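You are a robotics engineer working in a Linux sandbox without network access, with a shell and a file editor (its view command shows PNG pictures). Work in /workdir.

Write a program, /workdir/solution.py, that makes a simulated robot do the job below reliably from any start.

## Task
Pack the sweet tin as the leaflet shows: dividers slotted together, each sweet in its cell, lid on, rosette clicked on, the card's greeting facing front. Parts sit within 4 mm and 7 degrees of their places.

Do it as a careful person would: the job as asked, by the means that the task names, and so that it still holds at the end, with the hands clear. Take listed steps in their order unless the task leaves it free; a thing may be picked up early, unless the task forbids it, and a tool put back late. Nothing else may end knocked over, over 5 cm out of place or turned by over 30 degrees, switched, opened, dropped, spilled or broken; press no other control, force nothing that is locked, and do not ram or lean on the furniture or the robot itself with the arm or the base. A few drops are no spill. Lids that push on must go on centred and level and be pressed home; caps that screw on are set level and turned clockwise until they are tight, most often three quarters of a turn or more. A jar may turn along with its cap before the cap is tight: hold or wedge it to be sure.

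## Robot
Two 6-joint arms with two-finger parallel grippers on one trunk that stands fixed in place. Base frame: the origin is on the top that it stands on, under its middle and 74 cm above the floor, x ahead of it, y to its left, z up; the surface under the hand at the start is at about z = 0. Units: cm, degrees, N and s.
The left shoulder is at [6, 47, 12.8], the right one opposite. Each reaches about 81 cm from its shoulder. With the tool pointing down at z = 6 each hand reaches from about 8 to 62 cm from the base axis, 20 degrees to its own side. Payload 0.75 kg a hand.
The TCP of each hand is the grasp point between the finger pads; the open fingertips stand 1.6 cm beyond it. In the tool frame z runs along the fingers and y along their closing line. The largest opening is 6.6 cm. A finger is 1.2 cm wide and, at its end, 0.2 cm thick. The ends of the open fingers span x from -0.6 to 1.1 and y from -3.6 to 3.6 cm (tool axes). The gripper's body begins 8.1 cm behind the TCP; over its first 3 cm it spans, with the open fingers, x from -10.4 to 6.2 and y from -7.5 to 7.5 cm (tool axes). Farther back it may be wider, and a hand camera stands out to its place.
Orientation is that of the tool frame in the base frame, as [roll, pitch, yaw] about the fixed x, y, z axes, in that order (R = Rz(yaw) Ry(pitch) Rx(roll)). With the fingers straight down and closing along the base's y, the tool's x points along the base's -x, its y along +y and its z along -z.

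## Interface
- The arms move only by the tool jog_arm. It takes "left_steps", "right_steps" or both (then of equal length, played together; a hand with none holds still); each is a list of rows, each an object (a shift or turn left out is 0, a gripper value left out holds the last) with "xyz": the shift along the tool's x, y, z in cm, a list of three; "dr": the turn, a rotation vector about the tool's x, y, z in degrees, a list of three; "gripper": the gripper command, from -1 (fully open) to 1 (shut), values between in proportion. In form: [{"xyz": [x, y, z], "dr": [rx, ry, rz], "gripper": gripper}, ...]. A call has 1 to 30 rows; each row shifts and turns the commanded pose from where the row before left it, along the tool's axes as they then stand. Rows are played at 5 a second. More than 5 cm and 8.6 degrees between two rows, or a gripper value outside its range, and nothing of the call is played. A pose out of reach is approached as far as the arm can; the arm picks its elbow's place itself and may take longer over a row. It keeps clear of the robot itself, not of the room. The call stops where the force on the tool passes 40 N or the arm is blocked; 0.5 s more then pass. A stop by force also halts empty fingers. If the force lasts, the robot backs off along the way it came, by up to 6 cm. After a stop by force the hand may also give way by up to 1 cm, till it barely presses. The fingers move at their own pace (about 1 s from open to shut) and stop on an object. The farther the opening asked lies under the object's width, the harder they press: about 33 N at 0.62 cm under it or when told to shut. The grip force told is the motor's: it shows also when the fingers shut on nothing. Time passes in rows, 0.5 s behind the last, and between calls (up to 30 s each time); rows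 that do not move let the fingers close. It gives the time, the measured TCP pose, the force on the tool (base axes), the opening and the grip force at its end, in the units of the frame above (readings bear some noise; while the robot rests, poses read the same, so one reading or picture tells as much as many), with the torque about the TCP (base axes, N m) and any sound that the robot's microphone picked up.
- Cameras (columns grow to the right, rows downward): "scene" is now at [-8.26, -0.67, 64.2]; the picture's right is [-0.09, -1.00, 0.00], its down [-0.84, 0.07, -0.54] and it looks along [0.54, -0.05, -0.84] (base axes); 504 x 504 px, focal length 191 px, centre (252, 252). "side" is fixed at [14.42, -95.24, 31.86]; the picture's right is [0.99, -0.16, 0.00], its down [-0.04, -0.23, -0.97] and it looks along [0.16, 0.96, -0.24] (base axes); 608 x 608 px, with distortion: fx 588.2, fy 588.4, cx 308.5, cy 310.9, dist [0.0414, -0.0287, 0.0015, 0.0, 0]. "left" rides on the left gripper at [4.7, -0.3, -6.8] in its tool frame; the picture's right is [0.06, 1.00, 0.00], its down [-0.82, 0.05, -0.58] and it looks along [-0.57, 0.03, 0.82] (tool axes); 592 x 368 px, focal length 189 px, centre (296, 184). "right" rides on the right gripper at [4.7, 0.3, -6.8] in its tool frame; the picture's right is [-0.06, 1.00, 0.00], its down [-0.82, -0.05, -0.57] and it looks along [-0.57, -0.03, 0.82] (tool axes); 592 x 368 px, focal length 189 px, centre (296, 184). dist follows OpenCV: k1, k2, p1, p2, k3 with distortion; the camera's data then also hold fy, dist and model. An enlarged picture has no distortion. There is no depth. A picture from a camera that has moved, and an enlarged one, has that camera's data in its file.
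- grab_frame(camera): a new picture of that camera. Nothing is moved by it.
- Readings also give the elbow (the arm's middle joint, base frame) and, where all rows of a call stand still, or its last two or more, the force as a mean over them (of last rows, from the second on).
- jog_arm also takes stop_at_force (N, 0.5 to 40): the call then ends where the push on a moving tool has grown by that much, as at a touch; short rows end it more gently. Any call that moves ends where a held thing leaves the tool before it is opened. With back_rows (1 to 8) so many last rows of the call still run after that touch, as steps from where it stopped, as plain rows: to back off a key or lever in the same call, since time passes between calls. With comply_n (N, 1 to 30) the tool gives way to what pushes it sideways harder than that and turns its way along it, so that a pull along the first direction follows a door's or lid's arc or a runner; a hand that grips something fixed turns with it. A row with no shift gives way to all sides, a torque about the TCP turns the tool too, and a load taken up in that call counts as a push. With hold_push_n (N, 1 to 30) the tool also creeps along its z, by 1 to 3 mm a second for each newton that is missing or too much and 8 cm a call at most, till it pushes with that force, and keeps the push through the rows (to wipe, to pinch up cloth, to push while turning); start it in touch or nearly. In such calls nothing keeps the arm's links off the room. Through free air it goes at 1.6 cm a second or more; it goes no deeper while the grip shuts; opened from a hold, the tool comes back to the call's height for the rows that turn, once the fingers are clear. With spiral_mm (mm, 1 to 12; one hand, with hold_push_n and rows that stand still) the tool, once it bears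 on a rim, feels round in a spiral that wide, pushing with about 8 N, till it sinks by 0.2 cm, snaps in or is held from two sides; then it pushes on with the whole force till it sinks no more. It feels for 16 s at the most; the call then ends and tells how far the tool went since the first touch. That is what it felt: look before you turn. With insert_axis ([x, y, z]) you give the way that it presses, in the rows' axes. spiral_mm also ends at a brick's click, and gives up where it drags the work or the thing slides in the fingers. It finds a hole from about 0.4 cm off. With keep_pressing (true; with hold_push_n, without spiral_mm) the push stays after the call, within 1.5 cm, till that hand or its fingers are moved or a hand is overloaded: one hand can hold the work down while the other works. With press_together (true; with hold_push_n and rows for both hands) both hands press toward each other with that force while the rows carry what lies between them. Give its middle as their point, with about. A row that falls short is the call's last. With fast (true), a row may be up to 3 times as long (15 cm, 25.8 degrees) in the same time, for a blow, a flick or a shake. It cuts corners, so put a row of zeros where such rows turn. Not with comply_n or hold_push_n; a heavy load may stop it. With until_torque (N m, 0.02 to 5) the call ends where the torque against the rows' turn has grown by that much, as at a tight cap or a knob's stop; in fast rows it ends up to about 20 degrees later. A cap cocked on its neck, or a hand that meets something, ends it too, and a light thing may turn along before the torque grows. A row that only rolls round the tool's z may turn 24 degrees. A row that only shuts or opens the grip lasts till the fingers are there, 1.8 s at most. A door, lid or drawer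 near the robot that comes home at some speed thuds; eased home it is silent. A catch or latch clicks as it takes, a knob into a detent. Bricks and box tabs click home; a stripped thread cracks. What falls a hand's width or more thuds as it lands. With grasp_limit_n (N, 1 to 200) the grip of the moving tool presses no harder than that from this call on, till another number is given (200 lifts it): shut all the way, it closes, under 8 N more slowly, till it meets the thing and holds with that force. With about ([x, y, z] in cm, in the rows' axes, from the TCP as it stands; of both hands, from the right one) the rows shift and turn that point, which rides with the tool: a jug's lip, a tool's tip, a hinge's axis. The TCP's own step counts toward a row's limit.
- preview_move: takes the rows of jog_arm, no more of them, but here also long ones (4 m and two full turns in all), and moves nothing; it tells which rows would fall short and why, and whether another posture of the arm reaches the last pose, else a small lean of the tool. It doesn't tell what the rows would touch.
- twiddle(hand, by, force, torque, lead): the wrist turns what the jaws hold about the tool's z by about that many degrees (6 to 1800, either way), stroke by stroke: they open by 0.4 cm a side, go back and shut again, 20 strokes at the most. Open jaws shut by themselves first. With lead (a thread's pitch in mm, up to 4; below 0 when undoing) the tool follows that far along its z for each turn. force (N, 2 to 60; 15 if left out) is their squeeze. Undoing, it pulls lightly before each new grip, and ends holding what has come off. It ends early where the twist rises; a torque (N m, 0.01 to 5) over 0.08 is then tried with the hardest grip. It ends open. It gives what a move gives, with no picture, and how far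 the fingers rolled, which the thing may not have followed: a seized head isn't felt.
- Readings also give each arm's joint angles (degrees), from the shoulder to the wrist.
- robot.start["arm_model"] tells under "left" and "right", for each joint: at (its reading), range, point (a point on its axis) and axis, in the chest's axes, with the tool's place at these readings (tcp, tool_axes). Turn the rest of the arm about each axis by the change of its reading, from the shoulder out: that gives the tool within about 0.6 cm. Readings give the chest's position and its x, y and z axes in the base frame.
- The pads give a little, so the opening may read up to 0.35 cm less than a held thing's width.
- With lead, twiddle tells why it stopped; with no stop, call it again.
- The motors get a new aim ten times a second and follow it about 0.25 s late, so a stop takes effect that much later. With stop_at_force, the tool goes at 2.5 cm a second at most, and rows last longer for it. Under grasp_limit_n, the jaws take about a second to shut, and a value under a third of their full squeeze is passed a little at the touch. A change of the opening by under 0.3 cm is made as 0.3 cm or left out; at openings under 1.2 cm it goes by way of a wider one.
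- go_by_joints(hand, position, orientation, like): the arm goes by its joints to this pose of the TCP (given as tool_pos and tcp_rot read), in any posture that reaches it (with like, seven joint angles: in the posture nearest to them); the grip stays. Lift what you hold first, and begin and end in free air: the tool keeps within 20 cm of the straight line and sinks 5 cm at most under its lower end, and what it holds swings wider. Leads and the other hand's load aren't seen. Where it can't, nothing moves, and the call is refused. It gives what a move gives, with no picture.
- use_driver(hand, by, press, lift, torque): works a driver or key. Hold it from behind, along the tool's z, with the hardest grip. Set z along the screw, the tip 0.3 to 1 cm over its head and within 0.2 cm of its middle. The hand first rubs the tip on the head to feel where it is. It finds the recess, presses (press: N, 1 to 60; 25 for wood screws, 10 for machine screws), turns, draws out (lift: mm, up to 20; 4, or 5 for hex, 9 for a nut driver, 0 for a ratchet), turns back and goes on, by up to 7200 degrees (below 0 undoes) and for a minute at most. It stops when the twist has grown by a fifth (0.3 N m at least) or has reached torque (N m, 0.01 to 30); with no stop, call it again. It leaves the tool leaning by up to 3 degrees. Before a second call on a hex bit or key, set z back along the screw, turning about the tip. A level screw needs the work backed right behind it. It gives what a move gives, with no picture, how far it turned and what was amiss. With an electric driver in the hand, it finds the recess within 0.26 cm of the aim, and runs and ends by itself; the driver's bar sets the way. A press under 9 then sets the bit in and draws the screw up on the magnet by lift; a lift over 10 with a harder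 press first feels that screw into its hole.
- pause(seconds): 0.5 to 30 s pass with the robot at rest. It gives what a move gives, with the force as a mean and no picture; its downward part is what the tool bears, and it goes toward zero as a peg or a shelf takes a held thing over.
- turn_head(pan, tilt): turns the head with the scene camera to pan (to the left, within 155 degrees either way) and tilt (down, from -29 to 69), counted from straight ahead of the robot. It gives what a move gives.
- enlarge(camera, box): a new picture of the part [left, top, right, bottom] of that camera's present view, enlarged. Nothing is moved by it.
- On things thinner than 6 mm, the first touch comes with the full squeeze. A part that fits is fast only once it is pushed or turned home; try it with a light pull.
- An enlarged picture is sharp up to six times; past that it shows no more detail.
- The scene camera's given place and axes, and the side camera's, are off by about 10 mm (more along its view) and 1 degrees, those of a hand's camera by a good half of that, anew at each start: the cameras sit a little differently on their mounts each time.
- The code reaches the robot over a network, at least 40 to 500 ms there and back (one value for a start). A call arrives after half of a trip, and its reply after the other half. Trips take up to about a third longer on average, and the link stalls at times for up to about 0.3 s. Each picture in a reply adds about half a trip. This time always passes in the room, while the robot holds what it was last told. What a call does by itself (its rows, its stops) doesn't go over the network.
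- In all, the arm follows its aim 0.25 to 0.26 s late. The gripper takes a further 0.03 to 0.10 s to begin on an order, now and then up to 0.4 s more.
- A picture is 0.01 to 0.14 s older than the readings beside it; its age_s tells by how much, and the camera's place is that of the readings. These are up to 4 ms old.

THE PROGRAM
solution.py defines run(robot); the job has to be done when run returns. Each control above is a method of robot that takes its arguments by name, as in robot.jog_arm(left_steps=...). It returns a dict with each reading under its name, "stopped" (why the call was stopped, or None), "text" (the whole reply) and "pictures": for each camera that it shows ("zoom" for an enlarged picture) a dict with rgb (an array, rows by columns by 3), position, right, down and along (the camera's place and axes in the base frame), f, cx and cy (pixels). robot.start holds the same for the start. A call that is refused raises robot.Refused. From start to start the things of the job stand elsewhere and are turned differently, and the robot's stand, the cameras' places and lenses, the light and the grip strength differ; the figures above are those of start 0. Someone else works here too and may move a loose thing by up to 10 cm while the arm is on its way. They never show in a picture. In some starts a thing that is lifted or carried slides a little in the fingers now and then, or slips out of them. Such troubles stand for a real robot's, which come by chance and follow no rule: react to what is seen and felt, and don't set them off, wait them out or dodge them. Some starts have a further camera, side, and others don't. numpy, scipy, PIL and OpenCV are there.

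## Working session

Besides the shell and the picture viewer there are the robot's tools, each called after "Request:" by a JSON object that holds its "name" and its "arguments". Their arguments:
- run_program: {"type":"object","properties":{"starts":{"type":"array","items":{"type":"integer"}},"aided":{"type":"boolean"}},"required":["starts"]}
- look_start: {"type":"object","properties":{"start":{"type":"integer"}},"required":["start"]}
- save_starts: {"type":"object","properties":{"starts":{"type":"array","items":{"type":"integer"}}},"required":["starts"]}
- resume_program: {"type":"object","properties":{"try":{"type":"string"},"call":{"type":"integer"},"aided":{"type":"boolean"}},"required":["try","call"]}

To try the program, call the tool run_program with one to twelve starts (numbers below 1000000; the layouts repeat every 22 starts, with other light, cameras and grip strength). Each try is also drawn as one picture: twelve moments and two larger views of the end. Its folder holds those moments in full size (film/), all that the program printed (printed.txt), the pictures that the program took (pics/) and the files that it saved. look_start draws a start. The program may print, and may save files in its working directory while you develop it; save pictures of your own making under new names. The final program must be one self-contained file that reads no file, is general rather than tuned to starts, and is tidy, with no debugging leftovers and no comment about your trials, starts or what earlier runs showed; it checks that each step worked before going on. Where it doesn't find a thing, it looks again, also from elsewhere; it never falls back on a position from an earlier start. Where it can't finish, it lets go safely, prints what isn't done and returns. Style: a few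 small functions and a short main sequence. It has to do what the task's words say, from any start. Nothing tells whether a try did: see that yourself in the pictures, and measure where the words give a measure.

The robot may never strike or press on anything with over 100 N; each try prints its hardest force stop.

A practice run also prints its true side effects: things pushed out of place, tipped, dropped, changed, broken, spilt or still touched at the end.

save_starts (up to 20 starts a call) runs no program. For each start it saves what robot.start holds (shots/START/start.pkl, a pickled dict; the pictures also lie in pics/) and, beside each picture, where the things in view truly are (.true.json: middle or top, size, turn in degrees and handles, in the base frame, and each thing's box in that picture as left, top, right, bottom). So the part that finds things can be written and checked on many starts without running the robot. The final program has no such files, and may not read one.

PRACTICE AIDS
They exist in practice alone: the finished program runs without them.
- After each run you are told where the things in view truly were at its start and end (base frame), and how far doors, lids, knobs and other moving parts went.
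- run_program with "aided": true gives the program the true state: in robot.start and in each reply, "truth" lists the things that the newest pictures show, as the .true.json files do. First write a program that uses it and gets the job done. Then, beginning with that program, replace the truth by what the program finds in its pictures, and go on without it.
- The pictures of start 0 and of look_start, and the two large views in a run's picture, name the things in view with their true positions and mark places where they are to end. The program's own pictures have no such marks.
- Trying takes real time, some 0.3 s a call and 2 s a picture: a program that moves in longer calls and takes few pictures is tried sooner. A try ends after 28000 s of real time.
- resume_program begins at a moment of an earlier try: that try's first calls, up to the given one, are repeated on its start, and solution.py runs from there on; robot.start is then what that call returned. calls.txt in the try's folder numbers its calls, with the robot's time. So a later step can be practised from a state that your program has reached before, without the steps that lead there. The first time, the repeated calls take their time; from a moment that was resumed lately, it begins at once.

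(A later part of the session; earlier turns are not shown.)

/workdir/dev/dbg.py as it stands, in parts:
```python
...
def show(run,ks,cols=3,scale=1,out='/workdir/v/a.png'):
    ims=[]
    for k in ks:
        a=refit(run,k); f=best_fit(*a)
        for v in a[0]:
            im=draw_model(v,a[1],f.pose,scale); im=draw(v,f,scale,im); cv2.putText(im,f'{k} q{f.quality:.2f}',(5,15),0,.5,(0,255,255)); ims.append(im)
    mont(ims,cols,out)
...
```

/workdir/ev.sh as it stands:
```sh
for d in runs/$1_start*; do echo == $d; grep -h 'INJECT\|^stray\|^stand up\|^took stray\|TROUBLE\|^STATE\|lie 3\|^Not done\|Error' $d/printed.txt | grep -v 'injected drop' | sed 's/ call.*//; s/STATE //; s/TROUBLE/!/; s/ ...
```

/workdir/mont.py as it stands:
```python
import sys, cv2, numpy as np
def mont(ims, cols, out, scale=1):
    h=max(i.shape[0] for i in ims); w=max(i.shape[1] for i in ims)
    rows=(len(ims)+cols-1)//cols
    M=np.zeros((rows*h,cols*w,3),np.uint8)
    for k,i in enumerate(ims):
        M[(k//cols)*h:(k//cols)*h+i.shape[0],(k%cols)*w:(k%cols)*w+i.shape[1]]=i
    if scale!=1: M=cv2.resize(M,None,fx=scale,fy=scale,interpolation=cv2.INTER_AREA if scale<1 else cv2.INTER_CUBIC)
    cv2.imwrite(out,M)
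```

```bash
cd /workdir; ls runs/053_start135 | head -40; ls runs/053_start135/film; head -40 runs/053_start135/printed.txt | cut -c1-200; grep -h "^plan" runs/053_start135/printed.txt | cut -c1-200
```

```text
calls.txt
film
film.png
fits
log.pkl
pics
printed.txt
solution.py
state_s0.pkl
state_s1.pkl
state_s10.pkl
state_s11.pkl
state_s12.pkl
state_s13.pkl
state_s14.pkl
state_s15.pkl
state_s16.pkl
state_s17.pkl
state_s18.pkl
state_s19.pkl
state_s2.pkl
state_s3.pkl
state_s4.pkl
state_s5.pkl
state_s6.pkl
state_s7.pkl
state_s8.pkl
state_s9.pkl
00_0s.png
01_85s.png
02_194s.png
03_465s.png
04_651s.png
05_999s.png
06_1371s.png
07_1664s.png
08_1684s.png
09_1719s.png
10_1752s.png
11_1804s.png
  #1 tin q0.98 w0.91 n398 d [ 2.2  -0.48 -1.68 -0.94 -0.3  -0.35]
tin [42.22  0.24  0.    0.    0.    2.65] berth [22.  2.  0.  0.  0.  0.]
  #2 tin q0.89 w0.77 n184 d [-1.31  0.08 -0.02  0.96 -3.11 -4.24]
  #3 tin q0.92 w0.78 n222 d [ 0.1  -0.09 -0.03  0.85 -0.71 -0.03]
  #4 tin q0.90 w0.74 n193 d [ 0.17 -0.26 -0.25 -0.39  0.35 -0.59]
calibrated left 3 0.86 [ 0.    0.01 -0.14  3.63  0.26  0.46] [ 3.16 -1.92  0.05  0.    0.    3.2 ] 3 [ 0.64  0.29 -0.22 -0.02 -0.1  -0.09] [0.   0.   0.02]
  #5 tin q0.82 w0.74 n275 d [ 0.17 -0.02  0.2   0.   -0.    0.07]
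  #6 tin q0.84 w0.65 n263 d [-0.01  0.09 -0.02  0.   -0.   -0.09]
  #7 tin q0.87 w0.77 n245 d [-0.03 -0.05 -0.04  0.   -0.   -0.01]
took tin 0.27 [ 0.02  0.01 -0.19  0.09 -0.16 -0.18]
  #8 tin q0.98 w0.90 n484 d [ 0.58  0.33 -0.09  0.08 -0.26  0.46]
  #9 tin q0.93 w0.87 n279 d [-0.15 -0.55 -0.01  0.34 -0.44 -0.19]
  #10 tin q0.95 w0.84 n190 d [ 0.18  0.14 -0.05 -0.27 -0.45  0.27]
  #11 tin q0.98 w0.89 n333 d [-0.08 -0.27  0.03 -1.03  0.08  0.08]
  #12 tin q0.91 w0.80 n329 d [ 0.09 -0.08  0.05 -0.15 -0.2   0.05]
  #13 tin q0.98 w0.91 n296 d [ 0.02  0.02 -0.04 -0.11  0.18  0.06]
  #14 tin q0.95 w0.77 n167 d [ 0.04 -0.12 -0.2  -0.26  0.09 -0.26]
calibrated left 6 0.51 [ 0.   -0.08 -0.15  4.32  0.74  1.99] [ 3.35 -0.81  0.02  0.    0.    1.49] 6 [ 0.64  0.29 -0.21 -0.02 -0.07 -0.1 ] [0.01 0.01 0.01]
  #15 tin q0.93 w0.85 n291 d [-1.3  -0.   -0.27 -2.1  -3.2   2.57]
  #16 tin q0.86 w0.72 n201 d [ 0.13  0.29 -0.23  1.05  0.32  0.66]
  #17 tin q0.98 w0.87 n281 d [ 0.02  0.16 -0.26  0.6   0.73  0.07]
  #18 tin q0.95 w0.87 n355 d [ 0.02  0.1   0.15 -0.09 -0.06  0.15]
  #19 tin q0.95 w0.83 n289 d [-0.03 -0.04 -0.07  0.48 -0.33 -0.13]
  #20 tin q0.95 w0.80 n177 d [ 0.31  0.64 -0.52  0.89  0.37  0.57]
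calibrated right 6 1.09 [ 0.   -0.07 -0.69  3.02  0.22  0.47] [ 2.59 -0.7   0.09  0.    0.   -1.83] 6 [-0.25  0.13  0.47  0.06  0.01 -0.1 ] [0.   0.01 0.01]
  #21 tin q0.98 w0.90 n484 d [ 0.58  0.33 -0.    0.01  0.    0.46]
ready [22.28  2.73  0.    0.    0.    0.46]
STATE s0 call 89 time 170.0
  #22 scene long divider q0.93 n162 [53.17 29.47  0.61 89.89]
  #23 scene long divider q0.93 n183 [49.69 29.49  0.6  89.89]
plan long divider left 4.23 [ 49.69  29.49   0.6   -0.     0.   -90.11] [22.26  5.48  0.6   0.    0.    0.46] [ 0. -0.  0.]
  #32 long divider q0.92 w0.79 n350 d [-0.03  0.09 -0.23 -0.    0.    0.08]
  #33 long divider q0.90 w0.53 n382 d [-0.04  0.09  0.04 -0.    0.    0.05]
  #34 long divider q0.93 w0.61 n390 d [-0.08 -0.02 -0.01 -0.    0.   -0.04]
took long divider 0.08 [-0.12 -0.03  0.04  0.01  0.04 -0.15]
swing -0.5
  #35 tin q0.93 w0.77 n247 d [-0.   -0.04 -0.   -0.54  0.06  0.03]
  #36 long divider q0.97 w0.84 n419 d [ 0.01  0.01  0.01 -0.05  0.15 -0.12]
stage 0 miss [-0.09  0.06  1.6   0.41  0.4  -0.05] held [ 6.48  0.01 -2.95 -0.05  0.11 -0.12]
  #37 tin q0.89 w0.70 n294 d [-0.02 -0.    0.01 -0.17  0.13 -0.01]
plan long divider left 4.23 [ 49.69  29.49   0.6   -0.     0.   -90.11] [22.26  5.48  0.6   0.    0.    0.46] [ 0. -0.  0.]
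plan long divider left 4.23 [ 53.17  29.47   0.61  -0.     0.   -90.11] [22.28 -0.05  0.6   0.    0.    0.45] [ 0. -0.  0.]
plan short divider right 3.97 [ 27.15 -23.97   0.73   0.     0.    89.95] [16.82  2.66  0.6   0.    0.   90.34] [ 0. -0.  0.]
plan short divider right 4.02 [ 30.51 -23.94   0.76   0.     0.    89.93] [27.76  2.64  0.6   0.    0.   90.18] [ 0. -0.  0.]
plan short divider right 4.01 [ 33.94 -23.96   0.7    0.     0.    89.94] [22.12  2.46  0.6   0.    0.   90.  ] [ 0. -0.  0.]
plan carrot barfi left 5.65 [ 35.63  38.11   0.44  -0.     0.   -15.  ] [ 13.9    8.01   0.6    0.     0.   -44.94] [ 0. 20.  0.]
plan carrot barfi left 5.64 [ 32.62  31.91   0.31   0.     0.   -30.  ] [ 13.9    8.08   0.6    0.     0.   -44.85] [ 0. 20.  0.]
plan carrot barfi left 5.77 [ 42.69  39.95   0.24  -0.     0.   -15.  ] [  30.47    8.1     0.6    -0.     -0.   -134.85] [ 0. 20.  0.]
plan carrot barfi left 5.31 [ 14.65  31.46   0.28   0.     0.   -60.  ] [ 19.58   2.6    0.6    0.     0.   -44.52] [ 0. -0.  0.]
plan besan laddoo left 5.46 [ 21.04  34.3    0.07   0.    -0.   -45.  ] [ 13.97   2.55   0.6    0.     0.   -29.45] [ 0. -0.  0.]
plan besan laddoo left 5.28 [ 42.64  32.92   0.37  -0.    -0.   -15.  ] [ 24.98   2.67   0.6    0.     0.   -44.57] [ 0. -0.  0.]
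plan besan laddoo left 5.38 [ 34.64  24.52   0.51   0.     0.   -45.  ] [ 19.44  -2.86   0.6    0.     0.   -89.71] [ 0. -0.  0.]
plan pista peda left 5.34 [ 42.7   25.97   0.2    0.     0.   -30.  ] [ 19.44   8.1    0.6    0.     0.   -59.66] [ 0. -0.  0.]
plan pista peda left 5.49 [ 18.88  24.45  -0.11  -0.    -0.   -60.  ] [30.46  2.72  0.6   0.    0.    0.45] [ 0. -0.  0.]
plan pista peda left 5.68 [ 20.8   40.57   0.4   -0.     0.   -15.  ] [ 25.02  -2.8    0.6    0.     0.   -89.74] [ 0. -0.  0.]
plan coconut laddoo left 5.32 [ 35.86  19.04   0.17  -0.     0.   -45.  ] [ 24.9    8.17   0.6    0.     0.   -59.59] [ 0. -0.  0.]
plan coconut laddoo left 5.91 [ 29.03  19.15   0.01  -0.     0.   -45.  ] [14.01 -2.98  0.6   0.    0.   45.75] [ 0. 20.  0.]
plan coconut laddoo left 6.06 [ 44.58  16.54   0.35   0.     0.   -15.  ] [ 30.54  -2.77   0.6    0.     0.   135.45] [ 0. 20.  0.]
plan lid right 4.11 [ 46.27 -29.6    0.36  -0.     0.   -89.95] [22.21  2.64  3.6   0.    0.    0.25] [  0.  -0. -90.]
plan rosette right 1.85 [ 33.56 -39.75   0.07   0.     0.    15.  ] [22.25  2.54  6.6   0.    0.   75.04] [ 0. -0.  0.]
plan card right 9.78 [ 27.8  -39.27   0.94  -0.     0.   -90.25] [22.26  8.88  4.8   0.    0.    0.36] [  38.96    0.   -175.73]
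```

View /workdir/runs/053_start135/film.png

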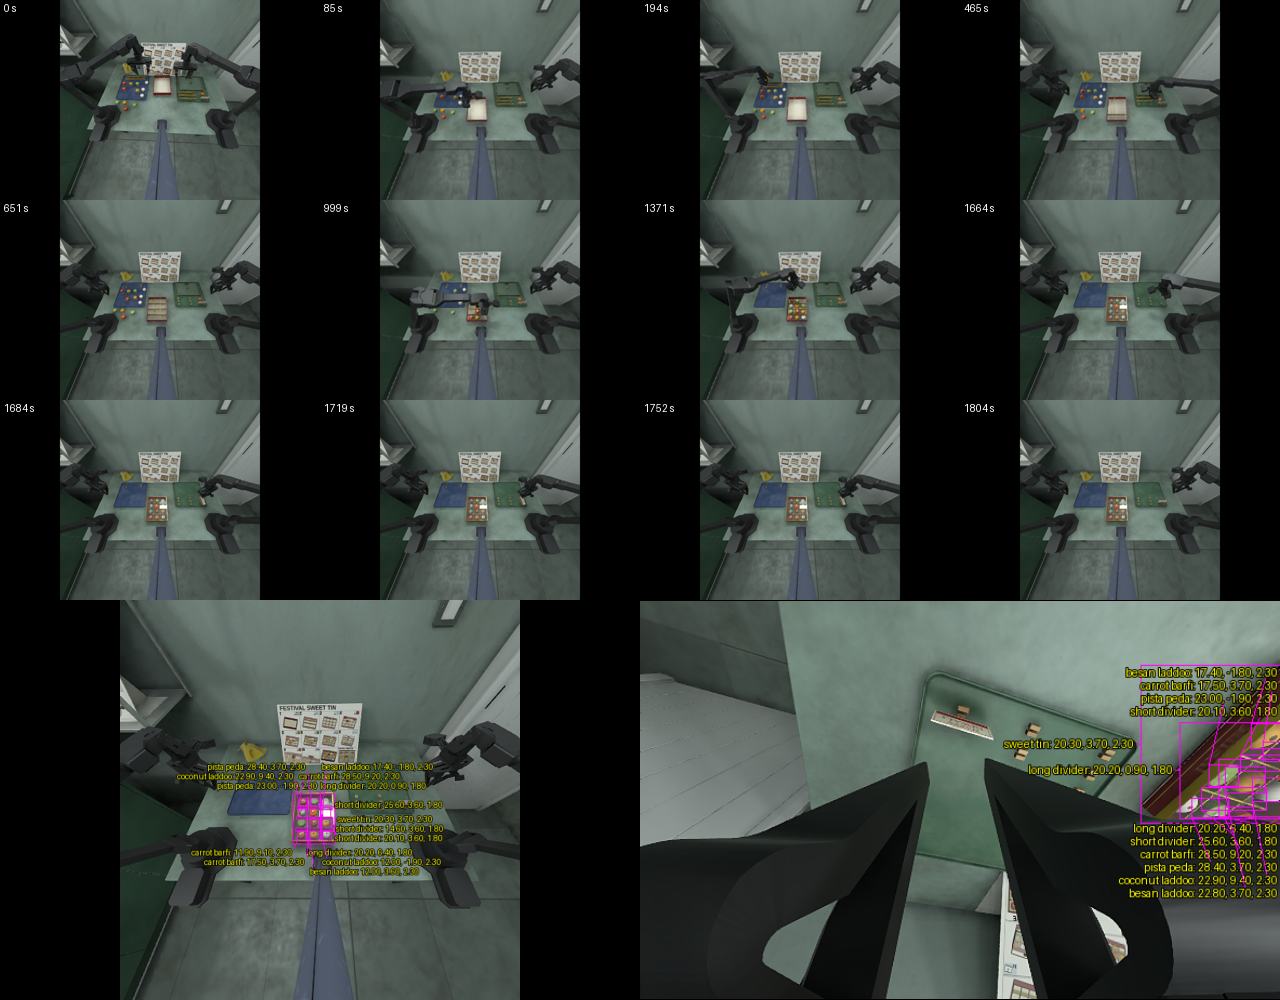

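```bash
cd /workdir; for d in runs/04*_* runs/05*_*; do awk -v d=$d '/^STATE/{s=$2} /TROUBLE/ && /(not where it was|has moved|not to be seen|does not see)/{print d, s, $0}' $d/printed.txt; done | cut -c1-150 | uniq | head -70
```

```text
runs/040_start79 s19 TROUBLE the tin is not where it was
runs/040_start84 s12 TROUBLE the pista peda is not where it was
runs/040_start91 s14 TROUBLE the coconut laddoo is not where it was
runs/040_start91 s17 TROUBLE the tin is not where it was
runs/041_start88 s13 TROUBLE the pista peda is not where it was
runs/044_start100 s7 TROUBLE the carrot barfi is not where it was
runs/044_start105 s18 TROUBLE the rosette is not where it was
runs/044_start106 s10 TROUBLE the besan laddoo is not where it was
runs/047_start107  TROUBLE the left hand does not see the tin where it should be
runs/047_start112  TROUBLE the left hand does not see the tin where it should be
runs/047_start113 s0 TROUBLE the long divider is not where it was
runs/047_start114 s5 TROUBLE the carrot barfi is not where it was
runs/048_start113 s14 TROUBLE the coconut laddoo is not where it was
runs/049_start118  TROUBLE the left hand does not see the tin where it should be
runs/049_start124 s0 TROUBLE the long divider is not where it was
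runs/049_start124 s1 TROUBLE the long divider is not where it was
runs/049_start125 s18 TROUBLE the rosette is not where it was
runs/052_start128  TROUBLE the tin is not where it was
runs/053_start134 s15 TROUBLE the coconut laddoo is not where it was
runs/053_start135 s5 TROUBLE the carrot barfi is not where it was
runs/053_start138 s18 TROUBLE the rosette is not where it was
```

```bash
cd /workdir; bash ev.sh 053 700; grep -B12 -A14 "gone astray" runs/053_start133/printed.txt | cut -c1-190 | head -70
```

```text
== runs/053_start128
s0|s1|s2|s3|s4|s5|s6|s7|! stopped in row 7 the held thing left the tool|s8|s9|s10|! stopped in row 7 the held thing left the tool|s11|s12|s13|s14|s15|s16|s17|s18|s19|s20|

== runs/053_start131
s0|s1|s2|s3|s4|s5|s6|s7|s8|s9|s10|s11|s12|s13|s14|s15|s16|s17|s18|s19|s20|

== runs/053_start133
s0|s1|s2|s3|! a short divider has gone astray|s4|s5|s6|s7|s8|s9|s10|s11|s12|s13|s14|s15|s16|s17|! the right arm fell short: stopped in row 7 (right hand): the held thing left the tool|s18|s19|s20|

== runs/053_start134
s0|s1|s2|s3|s4|s5|s6|s7|! stopped in row 13 the held thing left the tool|s8|s9|s10|s11|s12|s13|s14|s15|! the W is not where it was|! stopped in row 7 the held thing left the tool|s16|s17|s18|s19|s20|

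== runs/053_start135
s0|s1|s2|s3|s4|s5|! the R is not where it was|s6|s7|s8|s9|s10|s11|s12|s13|s14|s15|s16|s17|s18|s19|! the right hand cannot reach [18.9 8.9 13.9]|! the right hand cannot reach [18.8 9. 13.9]|Not done, as the right hand cannot reach [18.8 9. 13.9]: card|

== runs/053_start136
s0|s1|s2|s3|s4|s5|s6|s7|s8|s9|s10|s11|s12|s13|s14|s15|s16|s17|s18|s19|s20|

== runs/053_start137
s0|s1|s2|! the short divider is not between the fingers|s3|s4|s5|! stopped in row 13 the held thing left the tool| #191|stray R 3 [33.53 25.24 2.33] 3.0 9.6|s6|s7|s8|s9|s10|s11|s12|s13|s14|s15|s16|s17|s18|s19|s20|

== runs/053_start138
s0|s1|s2|s3|s4|s5|s6|s7|s8|s9|! stopped in row 22 the held thing left the tool|s10|s11|! stopped in row 6 the held thing left the tool|s12|s13|s14|s15|s16|s17|s18|! the rosette is not where it was|s19|s20|

inspect short divider 0.4 [0.4  0.39] [-0.17  0.01 -0.02  0.   -1.69 -0.02]
  #90 scene short divider q0.95 n267 [ 27.72 -27.97   0.59  89.57]
  #100 scene short divider q0.95 n267 [ 27.72 -27.97   0.59  89.57]
  #110 scene short divider q0.52 n306 [ 30.89 -29.96  -0.38  89.42]
  #111 scene short divider q0.81 n377 [ 27.72 -27.95   0.69  89.31]
  #112 short divider q0.58 w0.43 n76 d [ 0.79  0.46  0.01  0.   -0.   -0.2 ]
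  #113 short divider q0.69 w0.00 n138 d [ 0.62  0.01 -1.07  0.    0.   -0.49]
  #114 short divider q0.55 w0.46 n64 d [-0.72  0.09 -0.5   0.    0.   -0.23]
  #115 short divider q0.35 w0.31 n230 d [-0.43  0.07  0.33  0.    0.   -0.4 ]
  #116 short divider q0.39 w0.00 n133 d [-0.7  -0.12 -0.   -0.   -0.    2.35]
  #117 short divider q0.31 w0.22 n55 d [-0.13 -0.45  0.02 -0.    0.    2.6 ]
  #119 short divider q0.52 w0.00 n45 d [ 0.66  0.6   0.14  0.   -0.   -0.13]
TROUBLE a short divider has gone astray
  #120 tin q0.90 w0.74 n726 d [-0.1   0.72 -0.    0.08  0.1   2.51]
tin [ 20.02  -2.34   0.    -0.    -0.   -90.49] berth [ 20.   -2.2   0.    0.    0.  -90. ]
  #121 tin q0.92 w0.81 n449 d [ 0.01 -0.04 -0.01  0.24 -0.23 -0.01]
  #122 short divider q0.42 w0.36 n553 d [-0.17  0.01 -0.02  0.   -1.71 -0.01]
inspect short divider 0.42 [0.36 0.43] [-0.17  0.01 -0.02  0.   -1.71 -0.01]
STATE s4 call 373 time 568.3
  #123 scene short divider q0.94 n266 [ 27.69 -27.95   0.67  89.62]
plan short divider right 4.17 [ 27.69 -27.95   0.67   0.     0.    89.62] [19.99 -2.35  0.6   0.    0.   -0.5 ] [ 0. -0.  0.]
  #133 short divider q0.85 w0.81 n377 d [-0.14 -0.03 -0.26  0.    0.    0.04]
  #134 short divider q0.86 w0.81 n396 d [ 0.11 -0.   -0.08 -0.    0.   -0.02]
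  #135 short divider q0.83 w0.37 n434 d [-0.08  0.    0.57 -0.   -0.   -0.09]
took short divider 0.07 [-0.08 -0.05  0.48  0.23  0.16  0.11]
swing 5.5
  #136 short divider q0.82 w0.46 n411 d [-0.14 -0.02 -0.06  0.03  0.48 -0.  ]
```

```bash
cd /workdir; grep -n "" runs/053_start133/printed.txt | sed -n '/STATE s3/,/STATE s5/p' | cut -c1-200 | head -80; grep -h "^inspect.*divider" runs/05[23]_*/printed.txt | awk '{print $4}' | sort -n | head -20 | tr '\n' ' '
```

```text
103:STATE s3 call 261 time 397.8
104:plan short divider right 4.15 [ 24.3  -27.92   0.65  -0.     0.    89.57] [20.06 -7.86  0.6   0.    0.   -0.43] [ 0. -0.  0.]
105:  #78 short divider q0.87 w0.82 n381 d [-0.06 -0.03 -0.21 -0.    0.    0.07]
106:  #79 short divider q0.86 w0.69 n401 d [ 0.06  0.   -0.01  0.    0.   -0.03]
107:  #80 short divider q0.79 w0.39 n430 d [-0.03 -0.04  0.5   0.    0.    0.09]
108:took short divider 0.07 [-0.09  0.01  0.39  0.15 -0.04 -0.05]
109:swing 2.0
110:  #81 short divider q0.87 w0.39 n417 d [-0.11 -0.02 -0.02  0.02  0.04 -0.01]
111:  #82 short divider q0.94 w0.77 n415 d [-0.07 -0.02 -0.02  0.02 -0.02 -0.02]
112:swing fits [0.39 0.9 ] [0.77 0.92]
113:  #83 tin q0.82 w0.77 n416 d [-0.02 -0.13  0.01  0.1   0.4  -0.14]
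114:  #84 short divider q1.00 w0.85 n380 d [ 0.   -0.   -0.01 -0.02 -0.08 -0.  ]
115:stage 0 miss [ 0.28  0.14  1.5  -0.46  0.09  0.03] held [ 3.62 -0.02 -2.79  0.    1.94 -0.02]
116:  #85 tin q0.80 w0.75 n402 d [ 0.08  0.05 -0.06  0.71  0.75  0.1 ]
117:  #86 short divider q1.00 w0.85 n390 d [ 0.    0.   -0.01  0.01 -0.05  0.  ]
118:stage 0 miss [-0.03  0.09  0.02 -0.28  0.57 -0.06] held [ 3.62 -0.02 -2.8   0.01  1.89 -0.02]
119:  #87 tin q0.76 w0.71 n396 d [-0.01 -0.04 -0.03  0.66  0.55  0.01]
120:stage 1 miss [ 0.02 -0.06 -0.12  0.14 -0.07 -0.08] held [ 3.62 -0.02 -2.8   0.01  1.89 -0.02]
121:down [-0.09 -0.07  1.63 -0.05 -0.06 -0.13] [-0.9, -4.2, -2.6]
122:down [ 0.03  0.17  0.52  0.55 -0.09  0.25] [-0.5, -2.9, 2.7]
123:short 0.52
124:  #88 tin q0.90 w0.77 n436 d [-0.06  0.01 -0.03  0.23 -0.33 -0.12]
125:  #89 short divider q0.40 w0.39 n546 d [-0.17  0.01 -0.02  0.   -1.69 -0.02]
126:inspect short divider 0.4 [0.4  0.39] [-0.17  0.01 -0.02  0.   -1.69 -0.02]
127:  #90 scene short divider q0.95 n267 [ 27.72 -27.97   0.59  89.57]
128:  #100 scene short divider q0.95 n267 [ 27.72 -27.97   0.59  89.57]
129:  #110 scene short divider q0.52 n306 [ 30.89 -29.96  -0.38  89.42]
130:  #111 scene short divider q0.81 n377 [ 27.72 -27.95   0.69  89.31]
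131:  #112 short divider q0.58 w0.43 n76 d [ 0.79  0.46  0.01  0.   -0.   -0.2 ]
132:  #113 short divider q0.69 w0.00 n138 d [ 0.62  0.01 -1.07  0.    0.   -0.49]
133:  #114 short divider q0.55 w0.46 n64 d [-0.72  0.09 -0.5   0.    0.   -0.23]
134:  #115 short divider q0.35 w0.31 n230 d [-0.43  0.07  0.33  0.    0.   -0.4 ]
135:  #116 short divider q0.39 w0.00 n133 d [-0.7  -0.12 -0.   -0.   -0.    2.35]
136:  #117 short divider q0.31 w0.22 n55 d [-0.13 -0.45  0.02 -0.    0.    2.6 ]
137:  #119 short divider q0.52 w0.00 n45 d [ 0.66  0.6   0.14  0.   -0.   -0.13]
138:TROUBLE a short divider has gone astray
139:  #120 tin q0.90 w0.74 n726 d [-0.1   0.72 -0.    0.08  0.1   2.51]
140:tin [ 20.02  -2.34   0.    -0.    -0.   -90.49] berth [ 20.   -2.2   0.    0.    0.  -90. ]
141:  #121 tin q0.92 w0.81 n449 d [ 0.01 -0.04 -0.01  0.24 -0.23 -0.01]
142:  #122 short divider q0.42 w0.36 n553 d [-0.17  0.01 -0.02  0.   -1.71 -0.01]
143:inspect short divider 0.42 [0.36 0.43] [-0.17  0.01 -0.02  0.   -1.71 -0.01]
144:STATE s4 call 373 time 568.3
145:  #123 scene short divider q0.94 n266 [ 27.69 -27.95   0.67  89.62]
146:plan short divider right 4.17 [ 27.69 -27.95   0.67   0.     0.    89.62] [19.99 -2.35  0.6   0.    0.   -0.5 ] [ 0. -0.  0.]
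147:  #133 short divider q0.85 w0.81 n377 d [-0.14 -0.03 -0.26  0.    0.    0.04]
148:  #134 short divider q0.86 w0.81 n396 d [ 0.11 -0.   -0.08 -0.    0.   -0.02]
149:  #135 short divider q0.83 w0.37 n434 d [-0.08  0.    0.57 -0.   -0.   -0.09]
150:took short divider 0.07 [-0.08 -0.05  0.48  0.23  0.16  0.11]
151:swing 5.5
152:  #136 short divider q0.82 w0.46 n411 d [-0.14 -0.02 -0.06  0.03  0.48 -0.  ]
153:  #137 short divider q0.95 w0.84 n427 d [-0.06 -0.02 -0.05  0.03  0.2  -0.02]
154:swing fits [0.46 0.84] [0.84 0.93]
155:  #138 tin q0.89 w0.79 n438 d [ 0.12 -0.02  0.02 -0.1   1.15  0.14]
156:  #139 short divider q1.00 w0.83 n373 d [ 0.01 -0.   -0.02 -0.02 -0.14  0.  ]
157:stage 0 miss [ 0.02  0.2   1.41 -1.31 -0.14 -0.39] held [ 3.56 -0.02 -2.97  0.01  5.39 -0.02]
158:  #140 tin q0.89 w0.83 n447 d [-0.    0.01  0.01  0.07  0.88  0.05]
159:  #141 short divider q0.98 w0.75 n377 d [ 0.   -0.   -0.02 -0.03 -0.1  -0.  ]
160:stage 0 miss [ 0.04  0.04  0.04  0.32 -0.   -0.02] held [ 3.56 -0.02 -2.98 -0.02  5.29 -0.02]
161:  #142 tin q0.85 w0.78 n470 d [-0.   -0.02  0.02  0.02  0.76  0.03]
162:stage 1 miss [ 0.06 -0.05  0.03  0.15 -0.05 -0.31] held [ 3.56 -0.02 -2.98 -0.02  5.29 -0.02]
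163:down [0.06 0.1  1.46 0.05 0.   0.24] [-0.4, 2.6, -1.3]
164:down [0.04 0.21 0.42 0.65 0.01 0.05] [0.0, 3.3, 2.9]
165:  #143 tin q0.95 w0.86 n537 d [ 0.04  0.05 -0.   -0.38 -0.09  0.09]
166:  #144 short divider q0.85 w0.74 n551 d [ 0.03  0.07  0.   -0.   -0.21  0.17]
167:inspect short divider 0.85 [0.74 0.86] [ 0.03  0.07  0.   -0.   -0.21  0.17]
168:STATE s5 call 428 time 652.0
0.4 0.42 0.44 0.48 0.49 0.51 0.53 0.53 0.54 0.54 0.54 0.55 0.57 0.58 0.59 0.59 0.62 0.63 0.65 0.65 
```

```bash
cd /workdir; cat src/c_vision.py src/e_cameras.py
```

```text
# ---------------------------------------------------------------- seeing

class View:
    """A picture, the place of its camera, and the first row in which the robot may hide things."""

    def __init__(self, picture, place, gains=1.):
        self.rgb, self.f, self.place = (picture['rgb'] * gains).astype(np.float32, order='C'), picture['f'], place
        self.centre = np.array([picture['cx'], picture['cy']]) - 0.5
        self.size, self.gains, self.robot_row = np.array(self.rgb.shape[1::-1]), gains, 0

    def project(self, points):
        """Pixels of points given in the camera's frame."""
        return self.centre + self.f * points[..., :2] / np.maximum(points[..., 2:], 0.3)

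    def pixels(self, points):
        return self.project(apply(inv(self.place), points))

    def takes_in(self, point):
        return (abs(self.pixels(point) - self.size / 2) < self.size / 2).all()

    def colours(self, pixels):
        return sample(self.rgb, pixels)


def sample(image, pixels):
    return cv2.remap(image, pixels.astype(np.float32), None, cv2.INTER_LINEAR)


def read_place(picture):
    return frame(picture['position'], np.transpose([picture['right'], picture['down'], picture['along']]))


def box(xs, ys, zs):
    return np.array([[x, y, z] for x in xs for y in ys for z in zs], float)


def rings(*radii_and_heights, count=28):
    turn = np.linspace(0, 2 * np.pi, count, endpoint=False)
    return np.vstack([np.c_[r * np.cos(turn), r * np.sin(turn), 0 * turn + z] for r, z in radii_and_heights])


def bodies(things):
    """The convex bodies, in the room, of things at their poses."""
    return [apply(T, part) for thing, T in things for part in thing.parts(np.zeros(3))]


def in_front(points, near=0.8):
    """The corners of a convex body, cut off just before the lens."""
    ahead = points[:, 2] > near
    a, b = points[ahead][:, None], points[~ahead][None]
    cuts = a + (b - a) * (near - a[..., 2:]) / (b[..., 2:] - a[..., 2:])
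    return np.vstack([points[ahead], cuts.reshape(-1, 3)])


def outline(view, parts, T, covers=()):
    """Points (in the thing's frame) along the silhouette of convex parts at T, their outward normals,
    and the number of the straight edge of each. What lies over covers (convex bodies) is left out."""
    to_camera = inv(view.place) @ T
    bodies = [apply(to_camera, p) for p in parts] + [apply(inv(view.place), c) for c in covers]
    hulls, points, normals, edges = [], [np.zeros((0, 3))], [np.zeros((0, 2))], [np.zeros(0, int)]
    for k, corners in enumerate(map(in_front, bodies)):
        if len(corners) < 3:
            continue
        corners = corners[cv2.convexHull(view.project(corners).astype(np.float32), returnPoints=False)[:, 0]]
        start = view.project(corners)
        side = np.roll(start, -1, 0) - start
        length = norm(side, axis=1) + 1e-9
        normal = side[:, ::-1] * [1, -1] / length[:, None]
        hulls.append((k, normal, (start * normal).sum(1)))
        if k < len(parts):
            run = np.r_[0, np.cumsum(length)]
            at = np.arange(1.5, run[-1], 3)
            e = np.searchsorted(run, at) - 1
            a, b, t = corners[e], np.roll(corners, -1, 0)[e], ((at - run[e]) / length[e])[:, None]
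            wa, wb = (1 - t) / a[:, 2:], t / b[:, 2:]
            points.append((a * wa + b * wb) / (wa + wb))
            normals.append(normal[e])
            edges.append(1000 * k + e)
    points, normals, edges = np.vstack(points), np.vstack(normals), np.concatenate(edges)
    pixels = view.project(points)
    free = ((pixels > 4) & (pixels < view.size - 5)).all(1)
    for k, normal, level in hulls:
        free[free] = (edges[free] // 1000 == k) | (((pixels + normals)[free] @ normal.T - level).max(1) > 1)
    return apply(inv(to_camera), points[free]), normals[free], edges[free]


def robot_black(rgb, level=58):
    return (rgb.max(-1) < level) & (np.ptp(rgb, axis=-1) < 11)


def find_edges(view, pixels, normals, thing, reach):
    """How far along each normal the thing ends (NaN if not within reach), and if the robot hides it."""
    steps = np.arange(-reach - 3.5, reach + 3.6, 0.5)
    rgb = view.colours(pixels[:, None] + normals[:, None] * steps[:, None])
    fall, rows = thing.ends(rgb[:, :-6], rgb[:, 6:]), np.arange(len(pixels))
    merit = np.minimum(fall, 0.6 * fall.max(1, keepdims=True)) * (1.5 - abs(steps[3:-3]) / (reach + 2))
    at = np.argmax(merit + 0.05 * fall, 1) + 3
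    for _ in range(2):
        at = np.clip(at, 4, len(steps) - 5)
        window = rgb[rows[:, None], at[:, None] + np.arange(-4, 5)]
        contrast = window[:, :1] - window[:, -1:]
        share = ((window - window[:, -1:]) * contrast).sum(2) / ((contrast ** 2).sum(2) + 1e-6)
        offset = steps[at] - 2.25 + 0.5 * np.clip(share, 0, 1).sum(1)
        at = np.round(2 * (offset - steps[0])).astype(int)
    found, hidden = fall.max(1) > 0, np.zeros(len(pixels), bool)
    if not isinstance(thing, Fingers):
        hidden = np.where(found, robot_black(window[:, -1]), robot_black(rgb[:, len(steps) // 2], 100))
        hidden &= pixels[:, 1] + found * offset * normals[:, 1] > view.robot_row
    return np.where(found & ~hidden, offset, np.nan), hidden


class Trace:
    """A thing's silhouette at T in one picture, and where edges are found up to slack cm from it.

    The points of a long straight edge err alike, so they share the weight of a few; weights have one
    column for the edges that tell the thing's x and one for its y."""

    def __init__(self, view, thing, T, covers, slack):
        eye = (inv(T) @ view.place)[:3, 3]
        points, normals, edges = outline(view, thing.parts(eye), T, covers)
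        used = thing.shows(points, eye)
        points, normals, edges = points[used], normals[used], edges[used]
        reach = np.clip(round(max(slack, thing.roughness) * view.f / norm(eye)), 2, 80)
        pixels, offset, hidden = view.pixels(apply(T, points)), np.zeros(0), np.zeros(0, bool)
        if used.any():
            offset, hidden = find_edges(view, pixels, normals, thing, reach)
        moves = [abs(((view.pixels(apply(T, points + step)) - pixels) * normals).sum(1)) for step in np.eye(3)[:2] / 10]
        weights = np.eye(2)[np.argmax(moves, 0)] / np.hypot(1, np.bincount(edges, ~hidden)[edges] / 10)[:, None]
        found = np.isfinite(offset)
        self.view, self.scale, self.seen, self.weight = view, reach / 2, (~hidden).sum(), weights[~hidden].sum(0)
        self.points, self.normals, self.weights = points[found], normals[found], weights[found]
        self.levels = ((pixels * normals).sum(1) + offset)[found]

    def misses(self, T):
        return ((self.view.pixels(apply(T, self.points)) * self.normals).sum(1) - self.levels) / self.scale


class Fit:
    """The pose near guess at which a thing's silhouette lies best on the pictures.

    spread is the doubt about the guess (cm and degrees, in the thing's frame), slack how far (cm)
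    edges are looked for at first; quality is the share of the silhouette in sight that was found,
    and shares are the same for the edges that tell its x and for those that tell its y."""

    def __init__(self, views, thing, guess, spread, slack=1., covers=(), pivot=(0, 0, 0)):
        x, spread, members = np.zeros(6), np.maximum(spread, 1e-3) * 3., (thing, *thing.fittings)
        self.pose, self.quality, self.shares, self.seen, self.doubt = guess, 0., np.zeros(2), 0, spread

        def moved(x):
            return guess @ pose(*pivot) @ pose(*x) @ inv(pose(*pivot))

        def misses(x):
            T = moved(x)
            return np.concatenate([trace.misses(T) for trace in traces])

        for share in (1, 1, 0.7, 0.4, 0.2, 0.1, 0, 0):
            traces = []
            for member in members:
                rest = [*covers, *bodies((other, self.pose) for other in members if other is not member)]
                traces += [Trace(view, member, self.pose, rest, share * slack) for view in views]
            weights, self.seen = np.concatenate([t.weights for t in traces]), sum(t.seen for t in traces)
            if len(weights) < 8:
                return
            x, information = least_squares(misses, x, spread, 1., weights.sum(1))
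            self.pose = moved(x)
        self.traces = traces  #D
        found, in_sight = weights[abs(misses(x)) < 1.3].sum(0), sum(t.weight for t in traces)
        self.quality, self.shares = found.sum() / in_sight.sum() / thing.plainness, found / (in_sight + 2)
        self.doubt = np.sqrt(np.diag(inv(information + np.diag(1 / spread ** 2))))


def label_share(views, thing, T):
    """How much of the thing's label shows its ink with the thing at T; NaN if no view faces it."""
    shares = []
    for view in views:
        eye = (inv(T) @ view.place)[:3, 3] - thing.label.mean(0)
        rgb = view.colours(view.pixels(apply(T, thing.label)[None]))[0]
        if eye @ thing.label_side > 0.2 * norm(eye) and robot_black(rgb).mean() < 0.3:
            shares.append(np.mean(thing.ink(rgb) > 0))
    return np.mean(shares) if shares else np.nan


def right_way_round(views, thing, T):
    """T or T turned half round, whichever has the label on the side where the pictures show it."""
    if thing.label is None:
        return T
    ways = [T, T @ pose(rz=180)]
    return ways[np.argmax(np.nan_to_num([label_share(views, thing, way) for way in ways], nan=0.04))]


def colour_map(views, colour, middle, half, height, cell):
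    """Seen from above, at that height: 1 where that colour shows, -1 where another does, else 0."""
    xs, ys = (np.arange(m - h, m + h, cell) for m, h in zip(middle, half))
    points = np.stack([*np.meshgrid(xs, ys), np.full((len(ys), len(xs)), height)], -1)
    marks, nearest = np.zeros(points.shape[:2], np.float32), np.full(points.shape[:2], np.inf)
    for view in views:
        rgb, far = view.colours(view.pixels(points)), norm(points - view.place[:3, 3], axis=-1)
        shown = ~robot_black(rgb) & (far <= nearest)
        marks[shown], nearest[shown] = np.sign(colour(rgb))[shown], far[shown]
    return points, marks


def search(views, thing, middle, half, avoid=(), cell=0.2, most=8, least=0.25, lift=0.):
    """Poses in a region, lift cm above the thing's usual height and the likeliest first, at which its
    colour fills its footprint."""
    margin = thing.extent[0] / 2 + 2
    points, marks = colour_map(views, thing.colour, middle, np.add(half, margin), thing.map_height + lift, cell)
    for T, extent in avoid:
        marks[(abs(apply(inv(T), points)[..., :2]) < np.divide(extent, 2)).all(-1)] = -1
    span = np.arange(-int(margin / cell), int(margin / cell) + 1) * cell
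    grid = np.stack([*np.meshgrid(span, span), np.zeros((len(span), len(span)))], -1)
    yaws = np.arange(0, 180, 3) if thing.extent[0] != thing.extent[1] else [0]
    scores = []
    for yaw in yaws:
        inside, around = thing.footprint(apply(pose(rz=-yaw), grid))
        kernel = (inside / inside.sum() - around / around.sum()) / 2
        scores.append(cv2.filter2D(marks, -1, kernel.astype(np.float32), borderType=cv2.BORDER_CONSTANT))
    best, turn = np.max(scores, 0), np.argmax(scores, 0)
    best[(abs(points[..., :2] - middle) > half).any(-1)] = 0
    found = []
    while len(found) < most and best.max() > least:
        at = np.unravel_index(best.argmax(), best.shape)
        found.append(pose(*points[at][:2], thing.rest_height + lift, rz=yaws[turn[at]]))
        best[(abs(apply(inv(found[-1]), points)[..., :2]) < np.maximum(np.divide(thing.extent, 2), 2)).all(-1)] = 0
    return found


def sharpness(views, body, T):
    """The share of the silhouette of a convex body at T along which the pictures show an edge."""
    steps = [[0]]
    for view in views:
        points, normals, _ = outline(view, [body], T)
        if len(points):
            out = normals[:, None] * 0.15 * view.f / norm((T - view.place)[:3, 3])
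            pixels, on = view.pixels(apply(T, points))[:, None] + out * [[-1], [0], [1]], out[..., ::-1] * [1, -1]
            across, along = (norm(view.colours(pixels + step) - view.colours(pixels - step), axis=-1) for step in (out, on))
            rgb = view.colours(pixels)
            steps.append(((across - 2 * along) / (norm(rgb, axis=-1) + 30)).max(1)[~robot_black(rgb).any(1)])
    return np.mean(np.concatenate(steps) > 0.1)


def grain(view, point):
    """Which way lines run in the picture of things near that point: cosine and sine of twice their angle,
    times how plain they are."""
    cm = view.f / norm(view.place[:3, 3] - point)
    down, right = np.gradient(cm * np.log(cv2.GaussianBlur(view.rgb.mean(-1), (0, 0), max(0.04 * cm, 0.7)) + 20))
    moments = cv2.GaussianBlur(np.dstack([down ** 2 - right ** 2, -2 * down * right, down ** 2 + right ** 2]), (0, 0), 0.1 * cm)
    return (moments[..., :2] / (moments[..., 2:] + 0.04)).astype(np.float32)


def agreement_chart(view, sweet, things):
    """How well each pixel goes with the parts of a sweet; it counts less where a known one of its kind shows."""
    weight = np.float32(~robot_black(view.rgb))
    for T in (T for thing, T in things if thing is sweet):
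        corners = view.pixels(apply(T, rings((1.9, 0.8), (1.9, sweet.height + 0.1))))
        cv2.fillConvexPoly(weight, cv2.convexHull(corners.astype(np.int32)), 0.3)
    return np.float32(np.dstack(sweet.agreement(view.rgb)) * (weight * ~robot_black(view.rgb))[..., None])


def lie(views, sweet, near, floor, things):
    """How a sweet lies whose middle is about at near, among things and over a floor of that height: the pose
    of that middle, with z along the sweet's axis, and a score: the area (cm2) by which its colours and creases
    agree with the pictures, times the sharpness of its outline."""
    views = [view for view in views if view.takes_in(near)] or views[:1]
    charts = [(view, agreement_chart(view, sweet, things), grain(view, near)) for view in views]
    (points, normals, kinds, creases), random = sweet.skin(), np.random.default_rng(0)
    creased = np.flatnonzero(creases)
    middles, axes = near + random.normal(size=(2400, 3)) * [0.8, 0.8, 1.2], random.normal(size=(2400, 3))
    for noise in np.geomspace(0.6, 0.04, 12):
        axes /= norm(axes, axis=1)[:, None]
        middles[:, 2] = np.clip(middles[:, 2], floor + 1.45, 5.8)
        turns = Rotation.from_euler('ZY', np.c_[np.arctan2(axes[:, 1], axes[:, 0]), np.arccos(axes[:, 2])]).as_matrix()
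        spots = middles[:, None] + points @ turns.transpose(0, 2, 1)
        score = 8 * np.min([thing.distance(apply(inv(T), middles)) - 1.1 for thing, T in things], 0).clip(max=0)
        for view, colours, lines in charts:
            rays, pixels = view.place[:3, 3] - middles, view.pixels(spots)
            rays *= norm(view.place[:3, 3] - near) ** 2 / norm(rays, axis=1)[:, None] ** 3
            areas = np.maximum(np.einsum('ni,nij->nj', rays, turns) @ normals.T, 0)
            agree = sample(colours, pixels)[:, range(len(kinds)), kinds]
            upward = np.exp(2j * np.angle((pixels[:, creased + sweet.meridians] - pixels[:, creased]) @ [1, 1j]))
            agree[:, creased] += (agree[:, creased] > 0) * creases[creased] * (sample(lines, pixels[:, creased]) @ [1, -1j] * upward).real
            score += (areas * agree).sum(1) / len(views)
        best = np.argsort(-score)[:60]
        found, area = frame(middles[best[0]], turns[best[0]]), score[best[0]]
        middles, axes = (a[best].repeat(12, 0) + noise * random.normal(size=(720, 3)) for a in (middles, axes))
        axes[::2] += 2 * (noise > 0.1) * random.normal(size=(360, 3))
    return found, area * sharpness(views, points, found)


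# ---------------------------------------------------------------- cameras and their calibration

class Camera:
    """The head's camera or, with arm, that hand's."""

    def __init__(self, robot, arm=None):
        self.robot, self.arm, self.name = robot, arm, arm.side if arm else 'scene'
        self.levelling, self.gains, self.samples, self.wide = np.eye(4), np.ones(3), [], None

    def view(self, picture):
        if self.arm is None:
            return View(picture, self.levelling @ read_place(picture), self.gains)
        view = View(picture, self.arm.tool @ self.arm.mount, self.gains)
        view.robot_row = view.pixels(apply(self.arm.tool, box([1.2], [-3.5, 3.5], [1.7])))[:, 1].min()
        return view

    def look(self):
        self.wide = self.view(self.robot.grab_frame(camera=self.name)['pictures'][self.name])
        return self.wide

    def balance(self, view, tin):
        """Sets the colour gains by the cream floor of the empty tin, as this picture and earlier ones show it."""
        floor = apply(tin, box(np.arange(-8, 8, 0.5), np.arange(-5, 5, 0.5), [TIN.floor]))
        rgb = view.colours(view.pixels(floor[None]))[0] / view.gains
        rgb = rgb[(rgb.min(1) > 90) & (rgb.max(1) < 248)]
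        self.samples += [gains for gains in [1.01, 1, 0.895] * rgb[:, 1:2] / rgb if abs(gains - 1).max() < 0.15]
        if len(self.samples) > 30:
            self.gains = np.median(self.samples, 0)

    def zoom(self, points):
        """An enlarged picture that takes in these points, as they lay in the last wide one."""
        pixels, size = self.wide.pixels(points), self.wide.size
        low, high = np.clip(pixels.min(0), 0, size), np.clip(pixels.max(0), 0, size)
        span = np.round(size * np.clip(((high - low) / size).max(), 1 / 6, 0.9))
        corner = np.clip(np.round((low + high - span) / 2), 0, size - span)
        reply = self.robot.enlarge(camera=self.name, box=np.r_[corner, corner + span].astype(int).tolist())
        return self.view(reply['pictures']['zoom'])

    def study(self, thing, T):
        """A wide picture, and enlarged ones of the thing's fine parts."""
        return [self.look()] + [self.zoom(apply(T, detail)) for detail in thing.details]

    def zoom_on(self, thing, T, margin=2.):
        corners = np.vstack(thing.parts(np.zeros(3)))
        return self.zoom(apply(T, box(*np.c_[corners.min(0) - margin, corners.max(0) + margin])))


def best_fit(views, thing, guess, spread, slack=1., covers=(), pivot=(0, 0, 0), enough=0.85, also=()):
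    """A fit from the guess or, if that is not good enough, the best from poses round it as well."""
    shifts, fits = 0.5 * slack * np.eye(3)[np.array(spread[:3]) > 0.12], []
    for shift in [np.zeros(3), *shifts, *-shifts, *also]:
        fits.append(Fit(views, thing, guess @ pose(*shift), spread, slack, covers, pivot))
        if fits[-1].quality > enough and fits[-1].seen > 40:
            break
    return max(fits, key=lambda fit: fit.quality * min(fit.seen, 40) + (fit is fits[0]))


def on_table(T):
    return pose(T[0, 3], T[1, 3], rz=heading(T))


def fit_mount(arm, view):
    """How the camera sits on the hand, going by the outline of the fingers; None if that is not clear."""
    fit = best_fit([view], Fingers(arm.opening), view.place @ inv(MOUNTS[arm.side]), (0.5, 0.5, 0.5, 0.12, 0.12, 0.12), 1.1)
    return twist(inv(fit.pose) @ view.place @ inv(MOUNTS[arm.side])) if fit.quality > 0.85 else None


def fit_joint_offsets(arm, mount, tin, sightings):
    """Sets the arm's base and joint offsets so that it sees the tin where it is, from every posture."""

    def misses(x):
        arm.base = pose(*arm.shoulder) @ pose(x[0], x[1], x[2], rz=x[3]) @ pose(*-arm.shoulder)
        arm.offsets, arm.mount = np.r_[0, x[4:9]], pose(*x[9:]) @ pose(*mount) @ MOUNTS[arm.side]
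        return np.concatenate([twist(inv(tin) @ arm.true_pose(q) @ arm.mount @ seen) / np.hypot(doubt, floor)
                               for q, seen, doubt in sightings])

    floor = np.array([0.05, 0.05, 0.05, 0.15, 0.15, 0.15])
    spread = np.array([1.5, 1.5, 0.15, 2, 1.5, 1.5, 3, 2, 2, 0.04, 0.04, 0.04, 0.15, 0.15, 0.15])
    x = least_squares(misses, np.zeros(15), spread, 1e3)[0]
    return misses(least_squares(misses, x, spread, 4.)[0])
```

```bash
cd /workdir/dev; python -c "
from dbg import *
show('053_start133',[89,135],cols=3,scale=1)
"; cd ..; for f in runs/05[23]_*/printed.txt; do grep -h "^inspect.*divider" $f | awk -v f=$f '$4<0.6{print f,$0}'; done | cut -c1-160
```

```text
runs/052_start112/printed.txt inspect short divider 0.55 [0.58 0.53] [-0.04 -0.09 -0.01 -0.   -0.28  0.05]
runs/052_start118/printed.txt inspect short divider 0.51 [0.6  0.48] [ 0.05 -0.01 -0.01 -0.    0.24  0.02]
runs/052_start124/printed.txt inspect short divider 0.54 [0.57 0.52] [ 0.07 -0.07 -0.01 -0.    0.21 -0.09]
runs/052_start128/printed.txt inspect short divider 0.48 [0.31 0.5 ] [ 0.22  0.12  0.26  0.   -0.15 -0.25]
runs/052_start129/printed.txt inspect short divider 0.53 [0.39 0.56] [ 0.03 -0.1  -0.03 -0.   -0.21  0.07]
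runs/052_start130/printed.txt inspect short divider 0.59 [0.39 0.65] [ 0.05 -0.11 -0.03 -0.    0.33 -0.08]
runs/052_start131/printed.txt inspect short divider 0.53 [0.28 0.68] [-0.1  -0.09 -0.05 -0.    0.01  0.21]
runs/052_start132/printed.txt inspect short divider 0.54 [0.36 0.58] [ 0.01 -0.11 -0.05 -0.    0.01  0.08]
runs/053_start128/printed.txt inspect short divider 0.44 [0.33 0.45] [ 0.19  0.12  0.2   0.    0.28 -0.18]
runs/053_start131/printed.txt inspect short divider 0.57 [0.25 0.76] [-0.04 -0.11 -0.04 -0.   -0.15  0.08]
runs/053_start133/printed.txt inspect short divider 0.4 [0.4  0.39] [-0.17  0.01 -0.02  0.   -1.69 -0.02]
runs/053_start133/printed.txt inspect short divider 0.42 [0.36 0.43] [-0.17  0.01 -0.02  0.   -1.71 -0.01]
runs/053_start134/printed.txt inspect short divider 0.54 [0.58 0.51] [ 0.09 -0.11 -0.02 -0.   -0.08  0.05]
runs/053_start136/printed.txt inspect short divider 0.59 [0.35 0.66] [ 0.04 -0.07 -0.03 -0.   -0.04  0.14]
runs/053_start137/printed.txt inspect short divider 0.49 [0.26 0.57] [ 0.04  0.1   0.04  0.   -0.48  0.06]
runs/053_start138/printed.txt inspect short divider 0.58 [0.3  0.75] [ 0.02 -0.08 -0.03 -0.    0.24  0.04]
```

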